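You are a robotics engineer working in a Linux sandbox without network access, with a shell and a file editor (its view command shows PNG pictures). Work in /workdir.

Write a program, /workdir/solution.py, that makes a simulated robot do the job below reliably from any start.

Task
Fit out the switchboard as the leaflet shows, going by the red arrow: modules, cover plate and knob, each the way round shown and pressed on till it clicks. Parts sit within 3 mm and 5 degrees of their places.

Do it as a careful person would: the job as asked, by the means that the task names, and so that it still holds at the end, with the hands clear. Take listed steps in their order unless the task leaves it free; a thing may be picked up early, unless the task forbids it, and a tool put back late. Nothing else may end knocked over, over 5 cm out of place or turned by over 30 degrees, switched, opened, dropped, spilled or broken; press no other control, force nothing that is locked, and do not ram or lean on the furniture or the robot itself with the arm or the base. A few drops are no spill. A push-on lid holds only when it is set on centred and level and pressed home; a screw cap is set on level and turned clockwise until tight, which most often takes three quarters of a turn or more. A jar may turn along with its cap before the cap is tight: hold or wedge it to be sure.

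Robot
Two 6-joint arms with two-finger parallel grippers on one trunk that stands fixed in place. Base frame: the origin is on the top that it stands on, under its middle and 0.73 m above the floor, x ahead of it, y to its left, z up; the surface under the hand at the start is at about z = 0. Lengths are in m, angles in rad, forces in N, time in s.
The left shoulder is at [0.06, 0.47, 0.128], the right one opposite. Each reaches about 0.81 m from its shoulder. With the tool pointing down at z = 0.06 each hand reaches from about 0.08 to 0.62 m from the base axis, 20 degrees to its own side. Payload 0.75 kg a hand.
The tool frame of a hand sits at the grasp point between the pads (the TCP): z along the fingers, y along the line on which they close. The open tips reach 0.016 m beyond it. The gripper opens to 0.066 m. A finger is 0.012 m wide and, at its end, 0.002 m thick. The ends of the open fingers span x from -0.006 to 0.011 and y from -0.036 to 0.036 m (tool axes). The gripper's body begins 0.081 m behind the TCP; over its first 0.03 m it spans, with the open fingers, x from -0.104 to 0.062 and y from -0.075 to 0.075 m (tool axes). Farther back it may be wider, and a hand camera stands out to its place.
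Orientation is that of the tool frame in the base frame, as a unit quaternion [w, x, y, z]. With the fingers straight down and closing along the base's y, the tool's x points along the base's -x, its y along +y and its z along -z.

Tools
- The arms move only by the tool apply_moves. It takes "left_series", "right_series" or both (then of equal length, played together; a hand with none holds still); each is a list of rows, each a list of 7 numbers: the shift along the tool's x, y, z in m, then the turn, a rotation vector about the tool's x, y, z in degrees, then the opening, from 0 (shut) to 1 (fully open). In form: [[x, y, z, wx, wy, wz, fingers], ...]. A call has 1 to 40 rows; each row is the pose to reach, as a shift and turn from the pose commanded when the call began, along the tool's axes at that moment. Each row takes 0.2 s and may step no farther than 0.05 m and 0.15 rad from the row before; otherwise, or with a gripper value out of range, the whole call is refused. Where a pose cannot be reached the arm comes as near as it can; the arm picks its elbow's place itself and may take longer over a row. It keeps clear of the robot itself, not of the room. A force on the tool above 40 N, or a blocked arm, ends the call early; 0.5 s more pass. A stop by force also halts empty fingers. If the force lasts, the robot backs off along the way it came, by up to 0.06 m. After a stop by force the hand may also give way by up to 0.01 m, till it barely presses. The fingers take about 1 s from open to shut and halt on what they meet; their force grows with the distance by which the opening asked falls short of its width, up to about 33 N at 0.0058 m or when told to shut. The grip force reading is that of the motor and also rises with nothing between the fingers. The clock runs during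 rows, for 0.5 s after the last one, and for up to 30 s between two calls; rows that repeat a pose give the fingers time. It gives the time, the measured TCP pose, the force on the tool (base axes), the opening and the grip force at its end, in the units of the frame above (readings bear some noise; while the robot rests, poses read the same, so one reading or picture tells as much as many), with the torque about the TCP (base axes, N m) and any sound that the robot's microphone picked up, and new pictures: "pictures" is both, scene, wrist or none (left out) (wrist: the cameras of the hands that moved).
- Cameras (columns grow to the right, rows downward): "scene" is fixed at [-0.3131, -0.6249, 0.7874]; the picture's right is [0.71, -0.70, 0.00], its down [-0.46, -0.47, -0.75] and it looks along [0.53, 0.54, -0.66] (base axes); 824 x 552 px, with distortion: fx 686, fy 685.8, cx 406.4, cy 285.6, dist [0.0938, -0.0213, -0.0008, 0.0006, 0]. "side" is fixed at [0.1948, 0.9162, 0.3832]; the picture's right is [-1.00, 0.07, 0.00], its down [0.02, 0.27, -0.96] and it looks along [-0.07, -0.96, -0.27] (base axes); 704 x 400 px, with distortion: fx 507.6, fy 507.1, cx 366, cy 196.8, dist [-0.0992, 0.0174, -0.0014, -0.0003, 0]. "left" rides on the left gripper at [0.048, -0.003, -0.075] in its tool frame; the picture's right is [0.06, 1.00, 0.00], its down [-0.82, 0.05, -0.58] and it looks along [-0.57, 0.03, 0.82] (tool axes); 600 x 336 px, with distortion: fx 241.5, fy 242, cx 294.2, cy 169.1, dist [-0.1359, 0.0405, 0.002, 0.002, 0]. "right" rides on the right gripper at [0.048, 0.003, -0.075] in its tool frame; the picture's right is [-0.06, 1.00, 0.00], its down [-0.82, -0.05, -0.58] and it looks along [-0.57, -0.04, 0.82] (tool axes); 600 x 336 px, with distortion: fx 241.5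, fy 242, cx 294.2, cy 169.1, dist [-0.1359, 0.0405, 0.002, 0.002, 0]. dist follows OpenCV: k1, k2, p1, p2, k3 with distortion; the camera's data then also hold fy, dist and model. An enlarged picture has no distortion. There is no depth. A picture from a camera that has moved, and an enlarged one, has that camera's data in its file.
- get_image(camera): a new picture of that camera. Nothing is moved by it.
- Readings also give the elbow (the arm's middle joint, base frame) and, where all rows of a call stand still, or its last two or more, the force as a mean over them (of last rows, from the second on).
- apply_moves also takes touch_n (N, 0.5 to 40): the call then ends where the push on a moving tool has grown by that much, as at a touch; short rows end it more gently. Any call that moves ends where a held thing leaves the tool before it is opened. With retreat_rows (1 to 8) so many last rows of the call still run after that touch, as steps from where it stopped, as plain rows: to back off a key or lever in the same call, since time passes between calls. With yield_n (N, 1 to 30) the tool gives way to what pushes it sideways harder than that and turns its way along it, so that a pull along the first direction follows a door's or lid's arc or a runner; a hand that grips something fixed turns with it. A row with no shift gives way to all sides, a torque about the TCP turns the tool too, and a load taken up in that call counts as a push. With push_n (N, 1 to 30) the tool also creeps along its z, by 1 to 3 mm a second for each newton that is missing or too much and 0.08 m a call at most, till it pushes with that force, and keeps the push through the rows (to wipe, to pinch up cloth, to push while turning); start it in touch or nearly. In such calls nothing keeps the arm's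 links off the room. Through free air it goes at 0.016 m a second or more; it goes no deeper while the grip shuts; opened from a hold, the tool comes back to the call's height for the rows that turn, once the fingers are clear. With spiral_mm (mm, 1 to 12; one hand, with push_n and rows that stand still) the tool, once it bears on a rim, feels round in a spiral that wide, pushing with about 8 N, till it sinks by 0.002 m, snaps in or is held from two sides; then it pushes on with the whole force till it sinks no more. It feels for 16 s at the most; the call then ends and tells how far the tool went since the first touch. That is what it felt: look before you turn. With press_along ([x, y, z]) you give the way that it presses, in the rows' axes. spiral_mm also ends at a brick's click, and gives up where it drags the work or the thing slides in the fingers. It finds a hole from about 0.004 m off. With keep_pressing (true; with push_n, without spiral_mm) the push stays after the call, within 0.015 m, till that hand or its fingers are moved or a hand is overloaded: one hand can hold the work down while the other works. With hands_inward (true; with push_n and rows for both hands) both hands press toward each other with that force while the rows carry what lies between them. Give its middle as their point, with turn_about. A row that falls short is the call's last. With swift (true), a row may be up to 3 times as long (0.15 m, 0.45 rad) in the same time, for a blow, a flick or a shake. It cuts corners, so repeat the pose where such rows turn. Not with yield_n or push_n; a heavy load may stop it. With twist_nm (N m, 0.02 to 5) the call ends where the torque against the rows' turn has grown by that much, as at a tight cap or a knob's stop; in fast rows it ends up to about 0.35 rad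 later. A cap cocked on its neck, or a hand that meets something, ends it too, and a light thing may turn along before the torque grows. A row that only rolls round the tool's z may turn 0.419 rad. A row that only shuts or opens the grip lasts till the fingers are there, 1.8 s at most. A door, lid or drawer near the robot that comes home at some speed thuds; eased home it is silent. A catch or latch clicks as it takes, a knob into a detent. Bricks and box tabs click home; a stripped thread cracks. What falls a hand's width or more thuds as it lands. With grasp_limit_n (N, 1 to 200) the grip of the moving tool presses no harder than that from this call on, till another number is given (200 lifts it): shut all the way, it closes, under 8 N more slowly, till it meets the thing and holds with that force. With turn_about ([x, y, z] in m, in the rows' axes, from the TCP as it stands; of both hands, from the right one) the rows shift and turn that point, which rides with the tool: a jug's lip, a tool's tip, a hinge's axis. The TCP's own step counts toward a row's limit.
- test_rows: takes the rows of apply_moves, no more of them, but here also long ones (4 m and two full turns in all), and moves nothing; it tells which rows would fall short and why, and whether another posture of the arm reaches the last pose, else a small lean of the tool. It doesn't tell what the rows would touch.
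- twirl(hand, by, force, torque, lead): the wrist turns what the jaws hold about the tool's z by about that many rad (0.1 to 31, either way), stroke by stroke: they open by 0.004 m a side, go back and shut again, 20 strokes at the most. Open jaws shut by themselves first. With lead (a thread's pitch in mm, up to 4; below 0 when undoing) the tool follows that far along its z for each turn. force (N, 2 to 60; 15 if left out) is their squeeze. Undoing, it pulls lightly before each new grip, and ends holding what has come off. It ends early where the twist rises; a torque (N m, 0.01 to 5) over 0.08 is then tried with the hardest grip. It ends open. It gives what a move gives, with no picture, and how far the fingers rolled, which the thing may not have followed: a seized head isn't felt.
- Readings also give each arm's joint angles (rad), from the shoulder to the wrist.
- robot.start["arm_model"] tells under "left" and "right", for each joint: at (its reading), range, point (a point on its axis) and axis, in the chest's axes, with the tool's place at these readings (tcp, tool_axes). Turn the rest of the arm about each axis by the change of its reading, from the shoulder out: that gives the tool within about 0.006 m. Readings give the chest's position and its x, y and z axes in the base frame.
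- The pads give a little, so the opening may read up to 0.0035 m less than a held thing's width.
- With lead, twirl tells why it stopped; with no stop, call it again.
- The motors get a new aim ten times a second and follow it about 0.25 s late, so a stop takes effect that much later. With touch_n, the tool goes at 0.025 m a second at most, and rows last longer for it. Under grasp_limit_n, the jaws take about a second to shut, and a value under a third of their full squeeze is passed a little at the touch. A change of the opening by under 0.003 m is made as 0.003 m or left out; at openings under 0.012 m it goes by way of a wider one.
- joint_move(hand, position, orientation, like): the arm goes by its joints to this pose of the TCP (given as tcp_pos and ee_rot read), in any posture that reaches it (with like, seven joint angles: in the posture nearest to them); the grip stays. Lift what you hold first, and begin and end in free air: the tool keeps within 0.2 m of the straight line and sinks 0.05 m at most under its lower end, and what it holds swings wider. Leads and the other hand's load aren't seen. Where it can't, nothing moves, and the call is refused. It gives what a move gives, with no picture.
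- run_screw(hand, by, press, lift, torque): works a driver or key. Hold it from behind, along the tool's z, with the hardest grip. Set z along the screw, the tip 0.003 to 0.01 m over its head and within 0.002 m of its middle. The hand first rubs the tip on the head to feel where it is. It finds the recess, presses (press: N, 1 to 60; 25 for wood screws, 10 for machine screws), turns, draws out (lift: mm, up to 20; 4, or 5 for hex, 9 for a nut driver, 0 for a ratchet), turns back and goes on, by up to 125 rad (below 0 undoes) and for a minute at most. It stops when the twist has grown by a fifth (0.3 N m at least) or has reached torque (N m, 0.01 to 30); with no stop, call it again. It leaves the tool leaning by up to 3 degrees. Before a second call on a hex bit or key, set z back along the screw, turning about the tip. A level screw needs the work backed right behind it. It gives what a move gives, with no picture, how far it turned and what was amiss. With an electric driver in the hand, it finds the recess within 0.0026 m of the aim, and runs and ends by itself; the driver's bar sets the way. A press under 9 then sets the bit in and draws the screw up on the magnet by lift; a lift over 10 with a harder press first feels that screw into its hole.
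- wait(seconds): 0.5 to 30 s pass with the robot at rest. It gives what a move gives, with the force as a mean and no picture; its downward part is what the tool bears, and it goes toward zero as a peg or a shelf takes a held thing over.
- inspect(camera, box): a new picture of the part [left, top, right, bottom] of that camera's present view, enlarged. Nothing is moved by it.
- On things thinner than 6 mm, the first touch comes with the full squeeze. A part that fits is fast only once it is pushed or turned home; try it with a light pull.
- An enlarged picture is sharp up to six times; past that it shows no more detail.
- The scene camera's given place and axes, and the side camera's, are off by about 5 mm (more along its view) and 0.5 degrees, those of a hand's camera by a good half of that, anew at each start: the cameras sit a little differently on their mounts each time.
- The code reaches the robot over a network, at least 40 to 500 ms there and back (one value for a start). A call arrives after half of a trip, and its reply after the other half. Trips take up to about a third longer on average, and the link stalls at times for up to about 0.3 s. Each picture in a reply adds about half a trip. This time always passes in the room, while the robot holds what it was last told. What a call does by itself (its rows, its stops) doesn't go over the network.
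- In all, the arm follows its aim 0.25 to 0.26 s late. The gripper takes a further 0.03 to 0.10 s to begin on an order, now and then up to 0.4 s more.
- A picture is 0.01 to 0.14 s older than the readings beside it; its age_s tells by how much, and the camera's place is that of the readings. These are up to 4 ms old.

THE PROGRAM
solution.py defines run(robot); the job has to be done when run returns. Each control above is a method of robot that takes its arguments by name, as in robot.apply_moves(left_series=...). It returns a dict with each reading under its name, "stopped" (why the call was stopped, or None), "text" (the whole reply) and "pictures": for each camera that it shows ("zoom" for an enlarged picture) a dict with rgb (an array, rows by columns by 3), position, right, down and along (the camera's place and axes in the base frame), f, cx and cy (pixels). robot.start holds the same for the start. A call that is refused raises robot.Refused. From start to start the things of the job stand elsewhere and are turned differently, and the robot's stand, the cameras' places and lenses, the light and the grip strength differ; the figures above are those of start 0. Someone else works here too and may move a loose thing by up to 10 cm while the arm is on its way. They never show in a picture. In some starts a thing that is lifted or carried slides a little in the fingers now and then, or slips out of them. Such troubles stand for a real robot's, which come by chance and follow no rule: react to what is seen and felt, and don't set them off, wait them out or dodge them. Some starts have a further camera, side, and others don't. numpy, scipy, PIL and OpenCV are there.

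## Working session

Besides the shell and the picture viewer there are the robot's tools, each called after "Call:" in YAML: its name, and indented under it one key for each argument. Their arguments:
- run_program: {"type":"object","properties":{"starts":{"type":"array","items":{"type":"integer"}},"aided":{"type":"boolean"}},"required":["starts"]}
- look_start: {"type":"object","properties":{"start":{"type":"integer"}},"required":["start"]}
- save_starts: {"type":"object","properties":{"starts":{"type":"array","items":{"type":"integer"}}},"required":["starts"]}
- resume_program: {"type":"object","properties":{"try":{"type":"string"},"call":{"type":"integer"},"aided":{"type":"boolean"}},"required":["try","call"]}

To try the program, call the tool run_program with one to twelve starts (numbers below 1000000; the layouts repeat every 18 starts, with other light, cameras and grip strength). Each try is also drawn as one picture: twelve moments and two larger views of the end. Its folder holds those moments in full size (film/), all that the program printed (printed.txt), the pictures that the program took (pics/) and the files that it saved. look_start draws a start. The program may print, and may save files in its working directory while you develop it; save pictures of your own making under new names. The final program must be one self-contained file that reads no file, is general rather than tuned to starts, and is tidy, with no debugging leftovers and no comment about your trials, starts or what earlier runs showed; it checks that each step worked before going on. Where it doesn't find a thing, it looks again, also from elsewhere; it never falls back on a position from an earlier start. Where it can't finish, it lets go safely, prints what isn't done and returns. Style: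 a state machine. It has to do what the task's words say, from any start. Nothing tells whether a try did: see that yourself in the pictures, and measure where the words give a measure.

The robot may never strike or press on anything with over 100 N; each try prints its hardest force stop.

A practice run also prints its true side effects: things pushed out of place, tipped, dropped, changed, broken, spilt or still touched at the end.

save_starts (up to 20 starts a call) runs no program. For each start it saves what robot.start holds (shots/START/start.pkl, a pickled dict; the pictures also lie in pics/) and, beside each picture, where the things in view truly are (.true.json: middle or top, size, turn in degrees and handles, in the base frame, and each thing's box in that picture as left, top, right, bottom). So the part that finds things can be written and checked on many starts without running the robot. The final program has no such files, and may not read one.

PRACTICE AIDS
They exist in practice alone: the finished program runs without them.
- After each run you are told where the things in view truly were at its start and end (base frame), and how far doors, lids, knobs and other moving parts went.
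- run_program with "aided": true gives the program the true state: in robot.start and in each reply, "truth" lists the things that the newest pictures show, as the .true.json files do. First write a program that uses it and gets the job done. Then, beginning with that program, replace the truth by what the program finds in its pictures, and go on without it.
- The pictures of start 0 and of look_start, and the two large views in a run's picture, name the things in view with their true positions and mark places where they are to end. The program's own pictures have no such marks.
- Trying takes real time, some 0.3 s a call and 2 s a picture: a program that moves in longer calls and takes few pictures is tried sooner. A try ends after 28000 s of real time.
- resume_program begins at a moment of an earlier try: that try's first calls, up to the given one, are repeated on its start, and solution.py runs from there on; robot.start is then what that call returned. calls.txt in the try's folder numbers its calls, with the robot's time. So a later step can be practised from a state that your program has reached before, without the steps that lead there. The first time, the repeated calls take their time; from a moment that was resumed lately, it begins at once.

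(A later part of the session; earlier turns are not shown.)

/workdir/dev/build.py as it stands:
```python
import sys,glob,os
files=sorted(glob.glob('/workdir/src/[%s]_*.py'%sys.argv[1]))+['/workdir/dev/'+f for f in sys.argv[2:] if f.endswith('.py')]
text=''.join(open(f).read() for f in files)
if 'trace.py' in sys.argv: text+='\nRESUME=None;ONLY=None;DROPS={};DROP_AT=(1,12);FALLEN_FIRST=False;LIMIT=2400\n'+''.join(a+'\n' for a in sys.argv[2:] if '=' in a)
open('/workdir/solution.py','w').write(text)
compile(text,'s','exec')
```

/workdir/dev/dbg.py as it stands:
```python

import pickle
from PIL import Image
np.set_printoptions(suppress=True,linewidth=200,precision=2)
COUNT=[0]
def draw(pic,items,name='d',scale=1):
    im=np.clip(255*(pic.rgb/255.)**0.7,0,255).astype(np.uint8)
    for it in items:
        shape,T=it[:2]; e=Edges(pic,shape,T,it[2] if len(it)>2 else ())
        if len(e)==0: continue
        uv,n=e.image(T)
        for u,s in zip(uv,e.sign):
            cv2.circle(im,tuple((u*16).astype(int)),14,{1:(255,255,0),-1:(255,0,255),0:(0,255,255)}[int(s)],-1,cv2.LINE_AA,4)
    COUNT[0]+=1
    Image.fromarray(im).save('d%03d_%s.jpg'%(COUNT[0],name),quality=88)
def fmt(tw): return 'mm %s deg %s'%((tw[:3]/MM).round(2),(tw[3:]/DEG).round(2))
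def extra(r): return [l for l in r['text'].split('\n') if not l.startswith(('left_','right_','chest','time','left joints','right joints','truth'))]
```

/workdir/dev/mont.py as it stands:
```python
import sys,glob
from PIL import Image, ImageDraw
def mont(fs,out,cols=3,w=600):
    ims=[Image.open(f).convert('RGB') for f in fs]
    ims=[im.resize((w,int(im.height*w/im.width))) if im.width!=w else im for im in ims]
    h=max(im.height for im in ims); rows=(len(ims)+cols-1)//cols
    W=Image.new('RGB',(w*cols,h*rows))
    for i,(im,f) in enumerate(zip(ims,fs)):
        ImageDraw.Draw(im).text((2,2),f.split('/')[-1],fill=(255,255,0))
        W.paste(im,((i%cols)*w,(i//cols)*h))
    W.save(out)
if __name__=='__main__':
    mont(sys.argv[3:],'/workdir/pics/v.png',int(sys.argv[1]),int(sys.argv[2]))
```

View /workdir/pics/v.png

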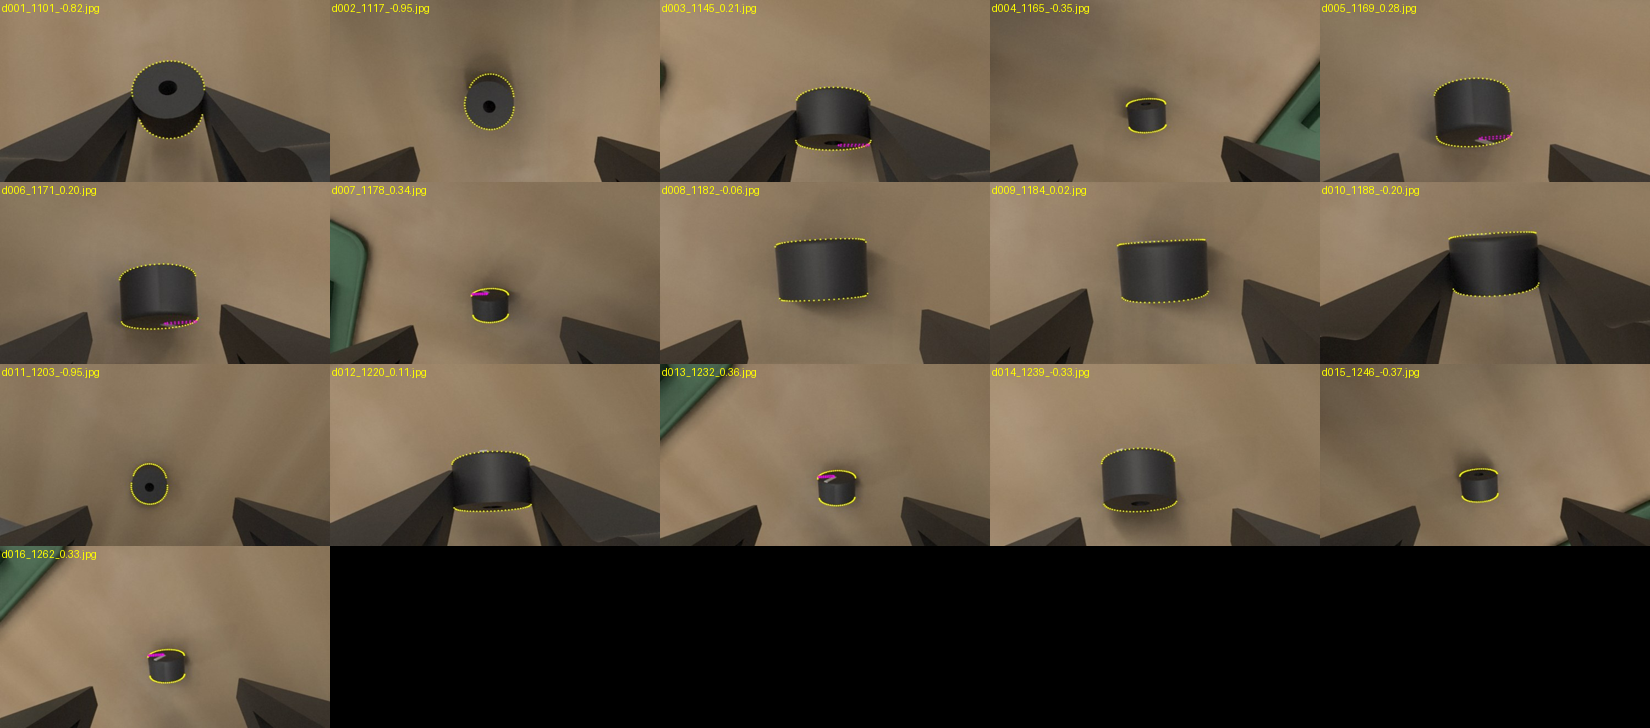

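```bash
cd /workdir;  python3 dev/build.py a-h dbg.py trace.py LIMIT=3600 "DROPS={'*':0.2,'plate':1,'knob':1}" 'DROP_AT=(0.8,6)'
```

```text
(no output)
```

Call:
run_program:
  starts: [1,15,17,8,11,13]
  aided: true

```text
start 1: the program ran to its end; ended at 1638 s after 1186 calls; force stops 0; side effects: none; picture: runs/027_start1/film.png
truly, at the start (base frame, m): switchboard base middle [0.185, 0.004, 0.032], turned -89.0 degrees; white switch module middle [0.337, 0.11, 0.015], turned 167.0 degrees; white switch module middle [0.312, 0.246, 0.021], turned -89.0 degrees; white switch module middle [0.228, 0.184, 0.021], turned -89.0 degrees; white switch module middle [0.227, 0.244, 0.021], turned -89.0 degrees; red indicator module middle [0.311, 0.306, 0.021], turned -89.0 degrees; grey blank module middle [0.226, 0.304, 0.019], turned -89.0 degrees; white socket module middle [0.137, 0.258, 0.019], turned -89.0 degrees; black charger module middle [0.112, -0.182, 0.019], turned -89.0 degrees; cream regulator module middle [0.138, 0.178, 0.025], turned -89.0 degrees; gold cover plate middle [0.268, -0.245, 0.021], turned -89.0 degrees; black regulator knob middle [0.148, -0.326, 0.012], turned -7.0 degrees
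truly, at the end (base frame, m): switchboard base middle [0.185, 0.004, 0.032], turned -89.0 degrees; white switch module middle [0.222, -0.007, 0.059], turned -89.0 degrees; white switch module middle [0.222, 0.015, 0.059], turned -90.0 degrees; white switch module middle [0.221, 0.061, 0.059], turned -89.0 degrees; white switch module middle [0.222, 0.038, 0.059], turned -89.0 degrees; red indicator module middle [0.147, 0.06, 0.059], turned -89.0 degrees; grey blank module middle [0.149, -0.053, 0.057], turned 92.0 degrees; white socket module middle [0.148, 0.026, 0.057], turned -90.0 degrees; black charger module middle [0.148, -0.019, 0.057], turned -88.0 degrees; cream regulator module middle [0.223, -0.041, 0.063], turned -89.0 degrees; gold cover plate middle [0.185, 0.004, 0.065], turned -89.0 degrees; black regulator knob middle [0.223, -0.041, 0.08], turned -89.0 degrees
real 1154 s left 0 {'heard': 12, 'snap': 11, 'thud': 1} ['plate:test drop', 'knob:test drop']

start 15: the program ran to its end; ended at 1240 s after 728 calls; force stops 0; side effects: none; picture: runs/027_start15/film.png
truly, at the start (base frame, m): switchboard base middle [0.184, 0.005, 0.032], turned -90.0 degrees; white switch module middle [0.334, 0.084, 0.015], turned 144.0 degrees; white switch module middle [0.314, 0.245, 0.021], turned -90.0 degrees; white switch module middle [0.229, 0.185, 0.021], turned -90.0 degrees; white switch module middle [0.229, 0.245, 0.021], turned -90.0 degrees; red indicator module middle [0.314, 0.305, 0.021], turned -90.0 degrees; grey blank module middle [0.229, 0.305, 0.019], turned -90.0 degrees; white socket module middle [0.139, 0.26, 0.019], turned -90.0 degrees; black charger module middle [0.109, -0.18, 0.019], turned -90.0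 degrees; cream regulator module middle [0.139, 0.18, 0.025], turned -90.0 degrees; gold cover plate middle [0.264, -0.245, 0.021], turned -90.0 degrees; black regulator knob middle [0.048, -0.328, 0.008], turned 65.0 degrees
truly, at the end (base frame, m): switchboard base middle [0.184, 0.005, 0.032], turned -90.0 degrees; white switch module middle [0.362, 0.438, 0.03], turned -126.0 degrees; white switch module middle [0.221, 0.039, 0.059], turned -90.0 degrees; white switch module middle [0.221, 0.061, 0.059], turned -91.0 degrees; white switch module middle [0.364, 0.444, 0.011], turned 54.0 degrees; red indicator module middle [0.314, 0.305, 0.021], turned -90.0 degrees; grey blank module middle [0.229, 0.305, 0.019], turned -90.0 degrees; white socket module middle [0.139, 0.26, 0.019], turned -90.0 degrees; black charger module middle [0.109, -0.18, 0.019], turned -90.0 degrees; cream regulator module middle [0.139, 0.18, 0.025], turned -90.0 degrees; gold cover plate middle [0.264, -0.245, 0.021], turned -90.0 degrees; black regulator knob middle [0.048, -0.328, 0.008], turned 65.0 degrees
real 785 s left 9 {'heard': 2, 'snap': 2} ['switch:test drop', 'switch:test drop']

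start 17: the program ran to its end; ended at 1900 s after 1473 calls; force stops 0; side effects: none; picture: runs/027_start17/film.png
truly, at the start (base frame, m): switchboard base middle [0.184, 0.005, 0.032], turned -90.0 degrees; white switch module middle [0.342, 0.127, 0.016], turned 179.0 degrees; white switch module middle [0.314, 0.245, 0.021], turned -90.0 degrees; white switch module middle [0.229, 0.185, 0.021], turned -90.0 degrees; white switch module middle [0.229, 0.245, 0.021], turned -90.0 degrees; red indicator module middle [0.314, 0.305, 0.021], turned -90.0 degrees; grey blank module middle [0.229, 0.305, 0.019], turned -90.0 degrees; white socket module middle [0.139, 0.26, 0.019], turned -90.0 degrees; black charger module middle [0.109, -0.18, 0.019], turned -90.0 degrees; cream regulator module middle [0.139, 0.18, 0.025], turned -90.0 degrees; gold cover plate middle [0.264, -0.245, 0.021], turned -90.0 degrees; black regulator knob middle [-0.032, -0.256, 0.008], turned 84.0 degrees
truly, at the end (base frame, m): switchboard base middle [0.184, 0.005, 0.032], turned -90.0 degrees; white switch module middle [0.221, -0.006, 0.059], turned -91.0 degrees; white switch module middle [0.221, 0.017, 0.059], turned -90.0 degrees; white switch module middle [0.221, 0.062, 0.059], turned -91.0 degrees; white switch module middle [0.221, 0.039, 0.059], turned -89.0 degrees; red indicator module middle [0.147, 0.062, 0.059], turned -89.0 degrees; grey blank module middle [0.147, -0.051, 0.057], turned -89.0 degrees; white socket module middle [0.147, 0.028, 0.057], turned -90.0 degrees; black charger module middle [0.147, -0.017, 0.057], turned -91.0 degrees; cream regulator module middle [0.221, -0.04, 0.063], turned -89.0 degrees; gold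 cover plate middle [0.184, 0.005, 0.065], turned 90.0 degrees; black regulator knob middle [0.221, -0.04, 0.08], turned -91.0 degrees
real 1436 s left 0 {'heard': 13, 'snap': 11, 'thud': 2} ['switch:test drop', 'indicator:test drop', 'socket:test drop', 'blank:a pose is out of reach', 'blank:there is no way to take the blank', 'blank:the blank is not seen in the finge', 'plate:test drop', 'knob:test drop']

start 8: the program ran to its end; ended at 1160 s after 909 calls; force stops 0; side effects: none; picture: runs/027_start8/film.png
truly, at the start (base frame, m): switchboard base middle [0.184, 0.005, 0.032], turned -90.0 degrees; white switch module middle [0.314, 0.185, 0.021], turned -90.0 degrees; white switch module middle [0.314, 0.245, 0.021], turned -90.0 degrees; white switch module middle [0.229, 0.185, 0.021], turned -90.0 degrees; white switch module middle [0.229, 0.245, 0.021], turned -90.0 degrees; red indicator module middle [0.314, 0.305, 0.021], turned -90.0 degrees; grey blank module middle [0.229, 0.305, 0.019], turned -90.0 degrees; white socket module middle [0.139, 0.26, 0.019], turned -90.0 degrees; black charger module middle [0.109, -0.18, 0.019], turned -90.0 degrees; cream regulator module middle [0.139, 0.18, 0.025], turned -90.0 degrees; gold cover plate middle [0.264, -0.245, 0.021], turned -90.0 degrees; black regulator knob middle [0.109, -0.265, 0.012], turned -90.0 degrees
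truly, at the end (base frame, m): switchboard base middle [0.184, 0.005, 0.032], turned -90.0 degrees; white switch module middle [0.221, 0.039, 0.059], turned -90.0 degrees; white switch module middle [0.221, -0.006, 0.059], turned -90.0 degrees; white switch module middle [0.221, 0.062, 0.059], turned -90.0 degrees; white switch module middle [0.221, 0.016, 0.059], turned -90.0 degrees; red indicator module middle [0.147, 0.062, 0.059], turned -90.0 degrees; grey blank module middle [0.147, -0.051, 0.057], turned -91.0 degrees; white socket module middle [0.147, 0.028, 0.057], turned -90.0 degrees; black charger module middle [0.147, -0.017, 0.057], turned -90.0 degrees; cream regulator module middle [0.221, -0.04, 0.063], turned -90.0 degrees; gold cover plate middle [0.184, 0.005, 0.065], turned -90.0 degrees; black regulator knob middle [0.221, -0.04, 0.08], turned -90.0 degrees
real 888 s left 0 {'heard': 13, 'snap': 11, 'thud': 2} ['regulator:test drop', 'blank:test drop', 'plate:slip', 'plate:test drop', 'knob:test drop']

start 11: the program ran to its end; ended at 1870 s after 1466 calls; force stops 7, the hardest at 51 N; side effects: none; picture: runs/027_start11/film.png
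truly, at the start (base frame, m): switchboard base middle [0.184, 0.005, 0.032], turned -90.0 degrees; white switch module middle [0.314, 0.185, 0.021], turned -90.0 degrees; white switch module middle [0.314, 0.245, 0.021], turned -90.0 degrees; white switch module middle [0.229, 0.185, 0.021], turned -90.0 degrees; white switch module middle [0.229, 0.245, 0.021], turned -90.0 degrees; red indicator module middle [0.314, 0.305, 0.021], turned -90.0 degrees; grey blank module middle [0.229, 0.305, 0.019], turned -90.0 degrees; white socket module middle [0.139, 0.26, 0.019], turned -90.0 degrees; black charger module middle [0.109, -0.18, 0.019], turned -90.0 degrees; cream regulator module middle [0.139, 0.18, 0.025], turned -90.0 degrees; gold cover plate middle [0.264, -0.245, 0.021], turned -90.0 degrees; black regulator knob middle [-0.05, -0.236, 0.008], turned -178.0 degrees
truly, at the end (base frame, m): switchboard base middle [0.185, 0.006, 0.032], turned -90.0 degrees; white switch module middle [0.222, 0.04, 0.059], turned -90.0 degrees; white switch module middle [0.222, -0.005, 0.059], turned -91.0 degrees; white switch module middle [0.222, 0.063, 0.059], turned -90.0 degrees; white switch module middle [0.222, 0.017, 0.059], turned -90.0 degrees; red indicator module middle [0.148, 0.063, 0.059], turned -89.0 degrees; grey blank module middle [0.148, -0.05, 0.057], turned 90.0 degrees; white socket module middle [0.148, 0.029, 0.057], turned -90.0 degrees; black charger module middle [0.148, -0.016, 0.057], turned -90.0 degrees; cream regulator module middle [0.222, -0.039, 0.063], turned -90.0 degrees; gold cover plate middle [0.352, -0.445, 0.005], turned 1.0 degrees; black regulator knob middle [-0.05, -0.236, 0.008], turned -178.0 degrees
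real 1452 s left 2 {'heard': 11, 'snap': 9, 'thud': 2} ['regulator:test drop', 'blank:test drop', 'plate:test drop', 'plate:the plate does not go in', 'plate:the plate does not go in', 'plate:stopped in row 3 (right hand): the', 'plate:stopped in row 3 (right hand): the', 'plate:stopped in row 2 (right hand): the', 'plate:stopped in row 2 (right hand): the', 'plate:stopped in row 2 (right hand): the', 'plate:stopped in row 2 (right hand): the', 'plate:stopped in row 2 (right hand): the']

start 13: the program ran to its end; ended at 1326 s after 964 calls; force stops 0; side effects: none; picture: runs/027_start13/film.png
truly, at the start (base frame, m): switchboard base middle [0.184, 0.005, 0.032], turned -90.0 degrees; white switch module middle [0.314, 0.185, 0.021], turned -90.0 degrees; white switch module middle [0.314, 0.245, 0.021], turned -90.0 degrees; white switch module middle [0.229, 0.185, 0.021], turned -90.0 degrees; white switch module middle [0.229, 0.245, 0.021], turned -90.0 degrees; red indicator module middle [0.314, 0.305, 0.021], turned -90.0 degrees; grey blank module middle [0.229, 0.305, 0.019], turned -90.0 degrees; white socket module middle [0.139, 0.26, 0.019], turned -90.0 degrees; black charger module middle [0.109, -0.18, 0.019], turned -90.0 degrees; cream regulator module middle [0.139, 0.18, 0.025], turned -90.0 degrees; gold cover plate middle [0.264, -0.245, 0.021], turned -90.0 degrees; black regulator knob middle [0.109, -0.265, 0.012], turned -90.0 degrees
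truly, at the end (base frame, m): switchboard base middle [0.184, 0.005, 0.032], turned -90.0 degrees; white switch module middle [0.221, 0.039, 0.059], turned -90.0 degrees; white switch module middle [0.221, -0.006, 0.059], turned -90.0 degrees; white switch module middle [0.221, 0.061, 0.059], turned -90.0 degrees; white switch module middle [0.221, 0.016, 0.059], turned -90.0 degrees; red indicator module middle [0.147, 0.061, 0.059], turned -89.0 degrees; grey blank module middle [0.147, -0.052, 0.057], turned -89.0 degrees; white socket module middle [0.147, 0.027, 0.057], turned -90.0 degrees; black charger module middle [0.147, -0.018, 0.057], turned -90.0 degrees; cream regulator module middle [0.221, -0.04, 0.063], turned -90.0 degrees; gold cover plate middle [0.184, 0.005, 0.065], turned -90.0 degrees; black regulator knob middle [0.221, -0.04, 0.08], turned -91.0 degrees
real 959 s left 0 {'heard': 12, 'snap': 11, 'thud': 1} ['plate:test drop', 'knob:test drop']
```

```bash
cd /workdir; awk '/DROP/{p=1} p' runs/027_start15/trace.txt | grep -v -E '^   (settle|push|grip|see|block|descend|sink)|^(recover|lose|insert|TROUBLE test)' | cut -c1-160 | head -56
```

```text
   DROP switch [-32.5 35.9 67.8] y0 t0
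   truth [334.0 84.0 15.0] y144 t83 [314.0 245.0 21.0] y-90 t0 [221.0 61.0 59.0] y-91 t0 [224.0 38.0 69.0] y-90 t25
press switch call 139 t 159
   off None
the switch is not in its seat
   truth [334.0 84.0 15.0] y144 t83 [314.0 245.0 21.0] y-90 t0 [221.0 61.0 59.0] y-91 t0 [224.0 38.0 69.0] y-90 t25
   search 30 switch [221.0 45.0 60.0] p4 n46 10s 
   search 34 switch [185.0 72.0 60.0] p4 n46 11s 0.89 [229.8 45.6 81.0] y-90 t25 | 0.89 [229.8 45.6 81.0] y-90 t25
approach switch call 163 t 200
   plan left 0.1s bench [360.0 440.1 30.6] y0 t0 w45/58 z[-0.42 -0.0 -0.91] x[-0.0 1.0 -0.0]
grasp switch call 163 t 200
   plan left 6.3s bench [360.0 440.1 30.6] y0 t0 w45/58 z[-0.42 -0.0 -0.91] x[-0.0 1.0 -0.0]
set_down switch call 178 t 219
approach switch call 193 t 237
   plan left 0.1s seat w45/58 z[0.01 -0.0 -1.0] x[0.0 1.0 -0.0]
   search 37 switch [316.0 252.0 4.0] p1 n1 0s 0.91 [310.3 241.8 35.6] y-88 t4
grasp switch call 199 t 242
   plan left 0.5s seat w45/58 z[0.0 0.0 -1.0] x[-0.0 1.0 0.0]
press switch call 237 t 287
   off [0.2 -0.2 1.3 -0.8 -0.1 0.3]
   ! ['heard: snap']
   off [0.1 0.1 0.1 -0.8 -0.2 -0.3]
approach switch call 257 t 308
   plan left 0.1s seat w45/58 z[-0.0 -0.0 -1.0] x[-1.0 0.0 -0.0]
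   search 51 switch [362.0 439.0 0.0] p1 n1 1s 0.91 [365.0 435.9 29.6] y-2 t4
grasp switch call 263 t 313
   plan left 0.7s seat w45/58 z[0.0 0.0 -1.0] x[-1.0 0.0 0.0]
   DROP switch [-43.1 77.5 79.7] y8 t1
   truth [334.0 84.0 15.0] y144 t83 [221.0 39.0 59.0] y-90 t0 [221.0 61.0 59.0] y-91 t0 [330.0 10.0 15.0] y64 t83
   truth [334.0 84.0 15.0] y144 t83 [221.0 39.0 59.0] y-90 t0 [221.0 61.0 59.0] y-91 t0 [330.0 10.0 15.0] y64 t83
   search 56 switch [260.0 53.0 60.0] p4 n46 14s 
   search 60 switch [305.0 72.0 20.0] p4 n46 16s 0.71 [336.1 28.2 17.2] y-105 t83 | 0.71 [336.1 28.2 17.2] y-105 t83
approach switch call 301 t 378
   plan left 0.2s bench [347.0 440.1 13.2] y0 t83 w45/58 z[-0.02 0.01 -1.0] x[0.4 0.9 0.0]
   search 61 switch [330.0 17.0 4.0] p1 n8 1s 0.77 [334.3 24.1 14.8] y51 t84 | 0.77 [334.3 24.1 14.8] y51 t84
grasp switch call 306 t 393
   plan left 1.0s bench [366.5 451.4 13.2] y60 t83 w45/58 z[-0.05 -0.17 -0.98] x[0.4 0.9 -0.2]
set_down switch call 317 t 402
approach switch call 331 t 422
   plan left 0.4s bench [300.0 482.9 25.4] y0 t76 w33/47 z[0.11 -0.08 -0.99] x[0.6 0.8 -0.0]
   search 71 switch [328.0 84.0 3.0] p1 n8 1s 0.90 [342.0 77.9 17.9] y130 t81 | 0.66 [341.9 80.1 24.5] y55 t89
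grasp switch call 337 t 429
   plan left 1.2s bench [353.5 428.8 13.2] y60 t83 w45/58 z[-0.02 -0.03 -1.0] x[0.8 -0.6 0.0]
set_down switch call 351 t 442
approach switch call 364 t 461
   plan left 0.1s bench [360.0 440.1 30.6] y120 t0 w45/58 z[0.26 0.43 -0.87] x[0.4 0.8 0.5]
   search 74 switch [361.0 438.0 16.0] p1 n8 1s 0.71 [351.2 409.2 27.3] y-70 t73 | 0.67 [351.3 409.9 32.1] y85 t67
grasp switch call 371 t 468
   plan left 0.7s bench [360.0 440.1 30.6] y-60 t0 w45/58 z[0.44 0.16 -0.88] x[0.3 0.9 0.3]
approach switch call 375 t 472
   plan left 0.2s bench [360.0 440.1 30.6] y-60 t0 w45/58 z[0.44 0.16 -0.88] x[0.3 0.9 0.3]
   search 76 switch [358.0 420.0 5.0] p1 n8 0s 0.68 [351.8 412.1 28.9] y-73 t79 | 0.64 [351.1 413.0 30.9] y-64 t78
grasp switch call 379 t 475
   plan left 1.1s bench [360.0 440.1 30.6] y-60 t0 w45/58 z[0.41 0.34 -0.85] x[0.3 0.8 0.5]
approach switch call 384 t 478
   plan left 0.2s bench [360.0 440.1 30.6] y150 t0 w45/58 z[0.45 0.43 -0.78] x[-0.3 -0.8 -0.6]
```

```bash
cd /workdir; awk '/DROP plate/{p=1} p' runs/027_start11/trace.txt | grep -v -E '^   (settle|push|block)' | cut -c1-140 | head -64
```

```text
   DROP plate [148.1 68.4 90.3] y0 t1
TROUBLE test drop ['insert:1716', 'travel:1340', 'go:769']
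   truth [246.0 -135.0 46.0] y-85 t24
recover plate call 811 t 787
   grip 66.0 65.8
lose plate call 814 t 789
   see 110 base q0.84 v0.58 [-1.5 0.4 -0.4] [0.3 -0.0 0.6]
   see 111 base q0.86 v0.57 [-0.4 0.2 0.4] [0.1 0.1 0.0]
   see 112 base q0.76 v0.67 [7.8 -2.1 0.1] [-0.5 0.1 0.3]
   truth [246.0 -135.0 46.0] y-85 t24
   search 116 plate [255.0 -131.0 20.0] p4 n13 11s 0.81 [249.1 -134.1 50.9] y-84 t24 | 0.81 [249.1 -134.1 50.9] y-84 t24
approach plate call 833 t 813
   plan right 0.9s seat w26/40 z[-0.02 0.17 -0.98] x[0.1 -1.0 -0.2]
grasp plate call 833 t 815
   plan right 3.7s seat w26/40 z[-0.02 0.17 -0.98] x[0.1 -1.0 -0.2]
   see 117 plate q0.74 v0.48 [-8.1 10.6 4.1] [1.0 -0.5 -1.5]
   see 118 plate q0.90 v0.42 [0.6 -5.6 -2.3] [-0.6 0.1 -0.2]
   grip 0.0 26.2
insert plate call 844 t 829
   see 119 base q0.49 v0.31 [-7.1 -1.1 2.3] [-0.6 0.1 -0.5]
   descend 1.0 [-1.3 -0.3 12.2] [0.1 -0.0 -0.0] F[-0.0 3.0 2.0]
   see 120 base q0.71 v0.29 [-0.3 -0.0 0.2] [-0.1 -0.2 -0.2]
   descend 0.6 [0.7 0.0 4.8] [-0.4 0.3 0.0] F[1.0 5.0 8.0]
   descend 0 [0.7 0.3 4.4] [0.2 0.5 0.3] F[2.0 4.0 20.0]
   sink [0.6 0.3 4.3] [0.2 0.7 0.3] F[1.0 2.0 20.0]
   descend 0.5 [-0.8 0.7 4.7] [-0.1 -0.2 0.1] F[1.0 5.0 5.0]
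   see 121 base q0.68 v0.27 [0.2 -0.1 -0.3] [-0.1 0.1 0.0]
   descend 0.6 [1.1 -1.2 4.8] [0.1 0.2 0.3] F[3.0 8.0 12.0]
   descend 0.6 [-0.8 1.0 4.8] [0.3 0.0 -0.3] F[2.0 9.0 11.0]
   descend 0.6 [0.4 -0.0 4.8] [0.1 0.2 0.1] F[3.0 10.0 13.0]
   descend 0 [-0.6 0.4 4.5] [0.2 0.9 0.1] F[2.0 5.0 19.0]
   sink [-0.6 0.4 4.5] [0.1 1.0 0.1] F[0.0 -2.0 18.0]
   descend 0.5 [-0.7 1.4 5.9] [0.1 0.2 0.2] F[1.0 4.0 2.0]
   see 122 base q0.70 v0.26 [0.1 0.0 0.2] [0.1 0.2 -0.1]
   descend 0.6 [-0.7 -0.3 5.3] [-0.1 0.2 -0.1] F[-0.0 -1.0 2.0]
   descend 0 [1.1 0.8 4.4] [0.8 0.3 -0.4] F[0.0 4.0 18.0]
   sink [1.1 0.8 4.3] [0.7 0.3 -0.5] F[1.0 2.0 18.0]
   descend 0.5 [0.3 -0.0 5.1] [0.3 -0.3 0.1] F[1.0 3.0 3.0]
   see 123 base q0.66 v0.25 [-0.0 0.3 0.0] [-0.0 -0.3 0.1]
   descend 0.6 [0.0 1.3 4.8] [0.2 0.0 -0.1] F[0.0 4.0 6.0]
   descend 0.6 [-0.3 -0.3 4.9] [-0.3 -0.1 -0.0] F[1.0 5.0 8.0]
   descend 0 [-1.2 1.1 4.3] [0.3 0.6 -0.5] F[2.0 5.0 16.0]
   sink [-1.3 1.0 4.2] [0.5 0.8 -0.6] F[0.0 3.0 18.0]
   descend 0.5 [1.3 -0.0 5.0] [-0.0 -0.2 -0.1] F[1.0 -1.0 2.0]
   see 124 base q0.66 v0.25 [-0.0 -0.2 -0.2] [-0.0 -0.0 -0.1]
   descend 0.6 [-1.0 0.5 4.8] [0.1 0.2 -0.2] F[3.0 12.0 9.0]
   descend 0.6 [-1.5 -0.4 5.4] [-0.2 0.3 0.3] F[0.0 3.0 2.0]
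   descend 0.6 [-0.3 0.1 5.2] [0.3 0.1 -0.0] F[1.0 3.0 3.0]
   descend 0 [0.1 1.1 4.6] [0.4 0.5 -0.3] F[1.0 5.0 17.0]
   sink [0.1 1.2 4.5] [0.5 0.7 -0.2] F[0.0 6.0 18.0]
   descend 0.5 [-0.9 0.1 7.9] [-0.2 0.1 0.1] F[1.0 4.0 1.0]
   see 125 base q0.70 v0.29 [0.2 0.0 0.1] [0.2 0.3 0.1]
   descend 0.6 [-1.2 -0.2 6.3] [0.2 0.4 0.1] F[0.0 2.0 3.0]
   descend 0.6 [0.0 0.2 5.4] [-0.0 -0.0 -0.2] F[1.0 2.0 2.0]
   descend 0 [-0.3 -1.9 4.5] [0.0 0.2 0.2] F[1.0 4.0 17.0]
   sink [-0.5 -1.9 4.4] [0.1 0.4 0.3] F[0.0 3.0 19.0]
   descend 0.5 [-0.1 0.5 5.1] [-0.2 0.3 0.4] F[0.0 3.0 3.0]
   see 126 base q0.69 v0.27 [-0.3 0.2 -0.0] [-0.2 -0.1 -0.0]
   descend 0.6 [-1.2 0.4 5.0] [-0.1 0.0 -0.0] F[0.0 3.0 7.0]
   descend 0.6 [0.8 -0.8 4.7] [-0.1 -0.3 0.4] F[2.0 10.0 11.0]
   descend 0.6 [-1.5 0.5 5.1] [-0.1 0.4 -0.2] F[0.0 3.0 6.0]
   descend 0 [4.6 -0.3 4.7] [0.3 0.1 0.0] F[0.0 1.0 18.0]
   sink [4.6 -0.3 4.7] [0.3 0.3 0.0] F[0.0 0.0 20.0]
   descend 0.5 [1.9 -0.6 5.2] [0.3 -0.3 -0.0] F[2.0 2.0 4.0]
```

```bash
cd /workdir/runs/027_start11; grep -E 'TROUBLE|truth|^[a-z]|plan' trace.txt | tail -42 | cut -c1-170 | head -24; ls pics | grep png | sort -n | awk -F_ '$1>905 && $1<960' | tr '\n' ' '; python3 ../../dev/mont.py 3 560 d117* d118* d119* d121* d125* $(ls film/* | tail -3 | head -1)
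```

```text
TROUBLE stopped in row 3 (right hand): the force on the tool passed its limit at 41 N (the readings are from after the stop); the commanded pose is now the measured one [
   truth [352.0 -445.0 5.0] y1 t0
recover plate call 1355 t 1369
approach plate call 1358 t 1371
   plan right 0.2s seat w26/40 z[-0.0 0.04 -1.0] x[-1.0 -0.0 -0.0]
grasp plate call 1364 t 1375
   plan right 0.7s seat w26/40 z[0.0 0.0 -1.0] x[-1.0 -0.0 0.0]
TROUBLE stopped in row 2 (right hand): the force on the tool passed its limit at 46 N (the readings are from after the stop); the commanded pose is now the measured one [
   truth [352.0 -445.0 5.0] y1 t0
recover plate call 1376 t 1385
approach plate call 1379 t 1387
   plan right 0.3s seat w26/40 z[-0.0 0.04 -1.0] x[-1.0 -0.0 -0.0]
grasp plate call 1385 t 1391
   plan right 0.6s seat w26/40 z[0.0 0.0 -1.0] x[-1.0 -0.0 0.0]
TROUBLE stopped in row 2 (right hand): the force on the tool passed its limit at 47 N (the readings are from after the stop); the commanded pose is now the measured one [
   truth [352.0 -445.0 5.0] y1 t0
recover plate call 1397 t 1401
approach plate call 1400 t 1403
   plan right 0.2s seat w26/40 z[-0.0 0.03 -1.0] x[-1.0 -0.0 0.0]
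grasp plate call 1406 t 1408
   plan right 0.6s seat w26/40 z[0.0 0.0 -1.0] x[-1.0 -0.0 0.0]
TROUBLE stopped in row 2 (right hand): the force on the tool passed its limit at 48 N (the readings are from after the stop); the commanded pose is now the measured one [
   truth [352.0 -445.0 5.0] y1 t0
recover plate call 1419 t 1417
906_zoom.png 911_zoom.png 912_zoom.png 923_zoom.png 929_zoom.png 930_zoom.png 949_zoom.png 954_zoom.png 955_zoom.png 
```

View /workdir/pics/v.png

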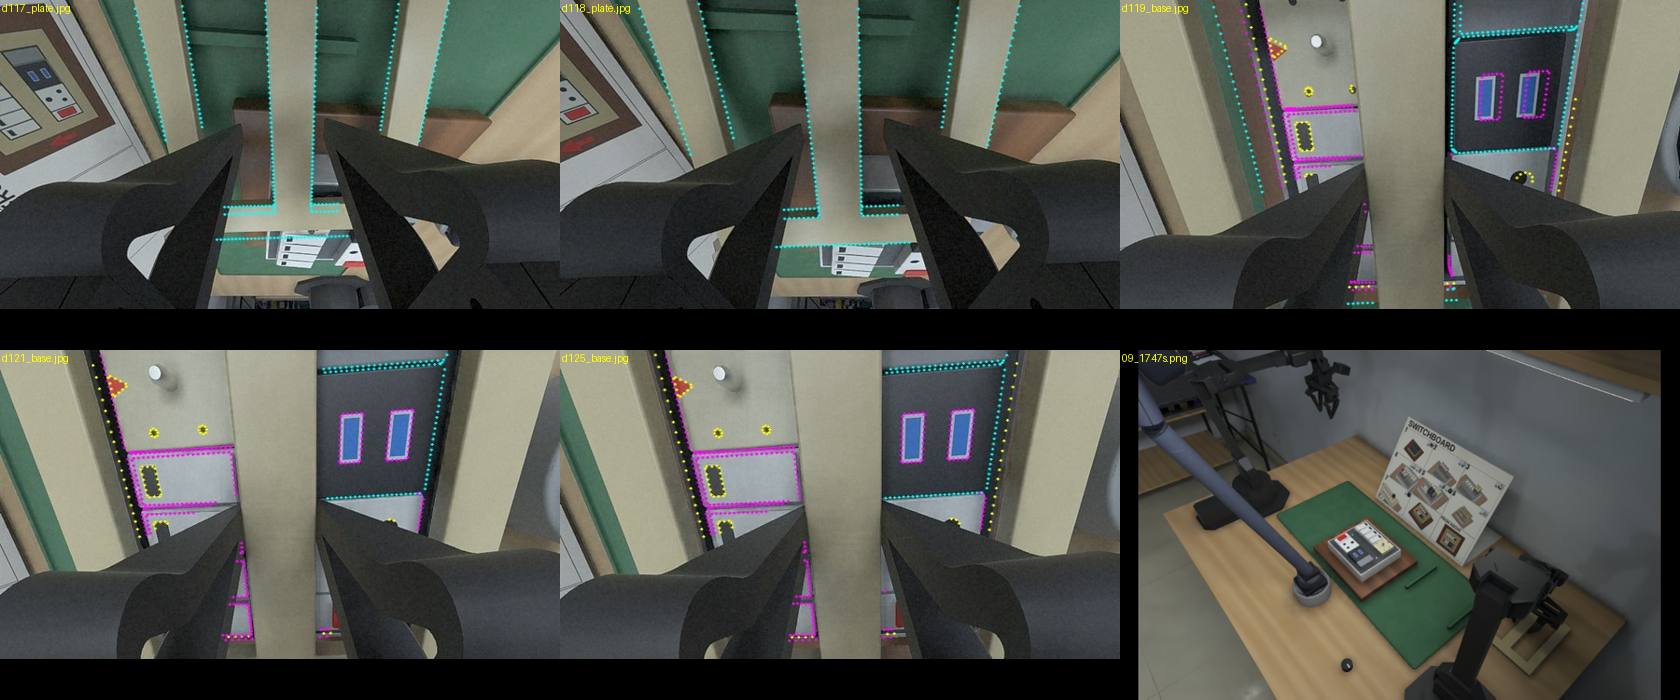

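```bash
cd /workdir; wc -l src/*; ls runs | tail -15; cat src/g_plan.py
```

```text
  105 src/a_geometry.py
  109 src/b_shapes.py
  243 src/c_vision.py
  141 src/d_parts.py
  257 src/e_arm.py
  149 src/f_search.py
  201 src/g_plan.py
  646 src/h_job.py
 1851 total
025_start3
025_start7
025_start9
026_start1
026_start10
026_start14
026_start4
026_start7
026_start9
027_start1
027_start11
027_start13
027_start15
027_start17
027_start8


# ---------------------------------------------------------------- planning

@dataclass(eq=False)
class Part:
    """A loose part.

    It is plain if it is a knob whose mark has not been located, and perched if it has fallen on the base or
    against it. refusals counts how often no way to take it was found.
    """
    kind: str
    pose: np.ndarray
    plain: bool = False
    perched: bool = False
    refusals: int = 0

    @property
    def shape(self):
        return SHAPES["drum" if self.plain else self.kind]

    @property
    def middle(self):
        return move(self.pose, self.shape.middle)

    @property
    def ground(self):
        return move(self.pose, self.shape.point)[:, 2].min()


@dataclass
class Move:
    """How to take a part (held is its pose in the hand) and where to bring it: to its seat or to the bench."""
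    held: np.ndarray
    width: float
    opening: float
    goal: np.ndarray
    seats: bool


def box(T, low, high):
    """An obstacle; its corners are in mm."""
    return inv(T), np.multiply(low, MM), np.multiply(high, MM)


def part_box(part):
    return box(part.pose, part.shape.low / MM, part.shape.high / MM)


SLACKS = ((0, 5, 10), (0, 12), (0, 10))
MAST = [box(np.eye(4), (-45, -45, 0), (45, 45, 42)), box(np.eye(4), (-32, -32, 0), (32, 32, 85)),
        box(shift(z=0.07) @ spin(EY, -11 * DEG), (-20, -20, 0), (20, 20, 600))]


@functools.lru_cache(64)
def hand_points(opening):
    """Points all over the fingers and the gripper."""
    half, points = opening / 2 / MM, []
    for height in (0, 5, 10, 16, 22, 30, 40, 50, 60, 72, 85):
        back, front, inner, outer = (np.interp(height, (0, 22, 50, 60), ends) for ends in (
            (-5, -13, -24, -35), (5, 10, 16, 28), (0, 2, 5, 6), (3, 12, 25, 42)))
        points += [(x, side * (half + y), -height)
                   for x in np.linspace(back, front, 3) for y in (inner, outer) for side in (-1, 1)]
    for height, back, front, side in ((97, -107, 59, 75), (127, -107, 59, 75), (165, -60, 50, 50), (220, -45, 45, 45)):
        points += [(x, y, -height) for x in np.linspace(back, front, 9) for y in np.linspace(-side, side, 8)]
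    points += [(x, y, -80) for x in (30, 62) for y in (-20, 0, 20)]
    return np.array(points) * MM


def distances(points, obstacles):
    """How far each point is from the nearest obstacle."""
    nearest = np.full(len(points), np.inf)
    for back, low, high in obstacles:
        local = move(back, points)
        outside = local - np.minimum(np.maximum(local, low), high)
        nearest = np.minimum(nearest, np.sqrt(dots(outside, outside)))
    return nearest


def room(hand, opening, obstacles, ground):
    """How clear the hand stays, in shares of what it may be off; that grows away from the fingertips."""
    points = hand_points(round(opening, 3))
    world = move(hand, points)
    distance = np.minimum(distances(world, obstacles), world[:, 2] - ground - 8 * MM * (points[:, 2] < -25 * MM))
    return float((distance / (3 * MM + 0.06 * np.sqrt(dots(points, points)))).min())


def pinches(kind):
    """The axis, middle and width (mm) of each way to pinch a part, and whether it can be seated so."""
    if kind == "plate":
        return [(EY, (x, 0, z), 26.8, z == -5 and abs(x) < 20) for x in (0, 14, -14, 28, -28) for z in (-5, -3)]
    if kind == "knob":
        return [(rot(EZ * angle * DEG) @ EY, (0, 0, -8.5), 26.8, True) for angle in range(0, 180, 30)] + [
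            (EZ, (0, 0, -8), 16, False)]
    width, _, height = (SHAPES[kind].high - SHAPES[kind].low) / MM
    return [(EY, (0, 0, -HEAD / 2), LENGTH, True), (EX, (0, 0, -HEAD / 2), width, False),
            (EY, (0, 0, -HEAD - 0.7 * BODY), 35.9, False), (EX, (0, 0, -HEAD - 0.7 * BODY), width - 4, False),
            (EZ, (12 * (kind == "regulator"), 0, -15), height - SHAFT * (kind == "regulator"), False)]


def grips(part):
    """The hand's pose, the width, the fitness for seating and a cost of each grip on a part."""
    depths = (0,) if part.kind in ("plate", "knob") else (4.5, 0) if upright(part.pose) else (1.5, -3)
    head = (inv(part.pose), *part.shape.boxes[0])
    for (axis, middle, width, seats), side in itertools.product(pinches(part.kind), (1, -1)):
        closing = side * part.pose[:3, :3] @ axis
        if abs(closing[2]) > 0.72:
            continue
        down = unit(closing * closing[2] - EZ)
        frame = pose(np.column_stack([np.cross(closing, down), closing, down]),
                     move(part.pose, np.multiply(middle, MM)))
        for depth, lean in itertools.product(depths, (0, 10, -10, 20, -20, 30, -30, 37, -37, 44, -44, 50, -50)):
            hand = frame @ spin(EY, lean * DEG) @ shift(z=depth * MM)
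            if middle[2] < -HEAD - BODY / 2 and room(hand, width * MM, [head], -1) < 0.6:
                continue
            straight = hand[:3, 2] @ part.pose[:3, 2] < -np.cos(23 * DEG)
            yield (hand, width * MM, seats and straight and depth == depths[0] and not part.plain,
                   abs(lean) / 25 + 3 * abs(closing[2]) + abs(middle[0]) / 5 + 2 * (depth != depths[0]) + (not seats))


def rests(kind, grip, moves):
    """The attitudes in which a gripped part may be laid down, if it then takes so many moves to stand it upright."""
    if moves != 1:
        return [spin(EX, moves * np.pi / 2)]
    if kind == "knob":
        return [spin(grip.held[int(abs(grip.held[1, 2]) < 0.5), :3], angle * DEG) for angle in (90, -90)]
    return [spin(axis, way * angle * DEG) for axis, angle in ((EY, 83), (EX, 76)) for way in (1, -1)]


class Planner:
    """Finds the best way to seat a part or, failing that, to lay it on the bench so that it can be seated later.

    The bench is the free table in front of the arm.
    """

    def __init__(self, arm, seats, obstacles, table):
        self.arm, self.seats, self.obstacles, self.table = arm, seats, obstacles, table
        self.onward = {}

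    def options(self, part, least):
        """The grips that the arm can make with room to spare, best first, as moves without a goal."""
        options = []
        for hand, width, seating, cost in grips(part):
            joints = self.arm.posture(hand)
            for play in (14, 8) if joints is not None and room(hand, width, [], self.table) > least else ():
                opening = min(width + play * MM, FULL_WIDTH)
                clear = room(hand, opening, self.obstacles, self.table)
                if clear > least:
                    options.append((cost + abs(joints[5]) / 4 - 5 * min(clear, 1.5) + 3 * (play < 14),
                                    Move(inv(hand) @ part.pose, width, opening, None, seating)))
                    if clear > 1:
                        break
        return [option for _, option in sorted(options, key=lambda option: option[0])]

    def bench(self, part, grip, rest, slack, later):
        """A pose on the bench, slack degrees short of a rest, that is so many later moves from upright; or None."""
        turned = plumbed(rest @ inv(grip.held), slack * DEG) @ grip.held
        if room(resting(part.shape, turned, np.zeros(3)) @ inv(grip.held), grip.opening, [], 0) < 0.9:
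            return None
        outward = np.sign(self.arm.pivots[0, 1])
        for (x, y), yaw in itertools.product(((0.3, -0.03), (0.24, 0), (0.36, 0.04)), range(0, 360, 30)):
            place = np.r_[self.arm.pivots[0, :2] + (x, outward * y), self.table]
            goal, settled = (resting(part.shape, spin(EZ, yaw * DEG) @ T, place) for T in (turned, rest))
            hand = goal @ inv(grip.held)
            joints = self.arm.posture(hand)
            if joints is not None and abs(joints[5]) < 2.4 and room(
                    hand, grip.opening, self.obstacles, self.table) > 0.9 and (
                    not later or self.leads_on(Part(part.kind, settled), later)):
                return goal
        return None

    def leads_on(self, part, moves):
        """Whether a part on the bench can be stood upright in so many moves."""
        key = part.pose.round(3).tobytes()
        if key not in self.onward:
            self.onward[key] = self.set_aside(part, self.options(part, 0.9), moves=moves) is not None
        return self.onward[key]

    def set_aside(self, part, grips, allowed=lambda grip: True, moves=3):
        """A move to the bench: upright if that can be, else on the part's side or end, else upside down."""
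        for later in range(1 if part.kind == "plate" else moves):
            for slack, grip in itertools.product(SLACKS[later] + (25,) * (part.kind == "knob"), grips):
                for rest in rests(part.kind, grip, later):
                    goal = self.bench(part, grip, rest, slack, later)
                    if goal is not None and allowed(grip):
                        return Move(grip.held, grip.width, grip.opening, goal, False)
        return None

    def lay_down(self, part, grip):
        """A move to the bench with the hand upright, in whatever way the part then comes to lie."""
        place = np.r_[self.arm.pivots[0, :2] + (0.3, 0), self.table]
        goal = resting(part.shape, pose(DOWN) @ grip.held, place)
        return Move(grip.held, grip.width, grip.opening, goal, False)

    def plan(self, part, allowed=lambda grip: True):
        grips = self.options(part, 0.3)
        for most_roll, grip, seat in itertools.product((2.0, 2.85), grips, self.seats):
            joints = self.arm.posture(seat @ inv(grip.held)) if grip.seats else None
            if joints is not None and abs(joints[5]) < most_roll and allowed(grip):
                return Move(grip.held, grip.width, grip.opening, seat, True)
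        return self.set_aside(part, grips, allowed)
```

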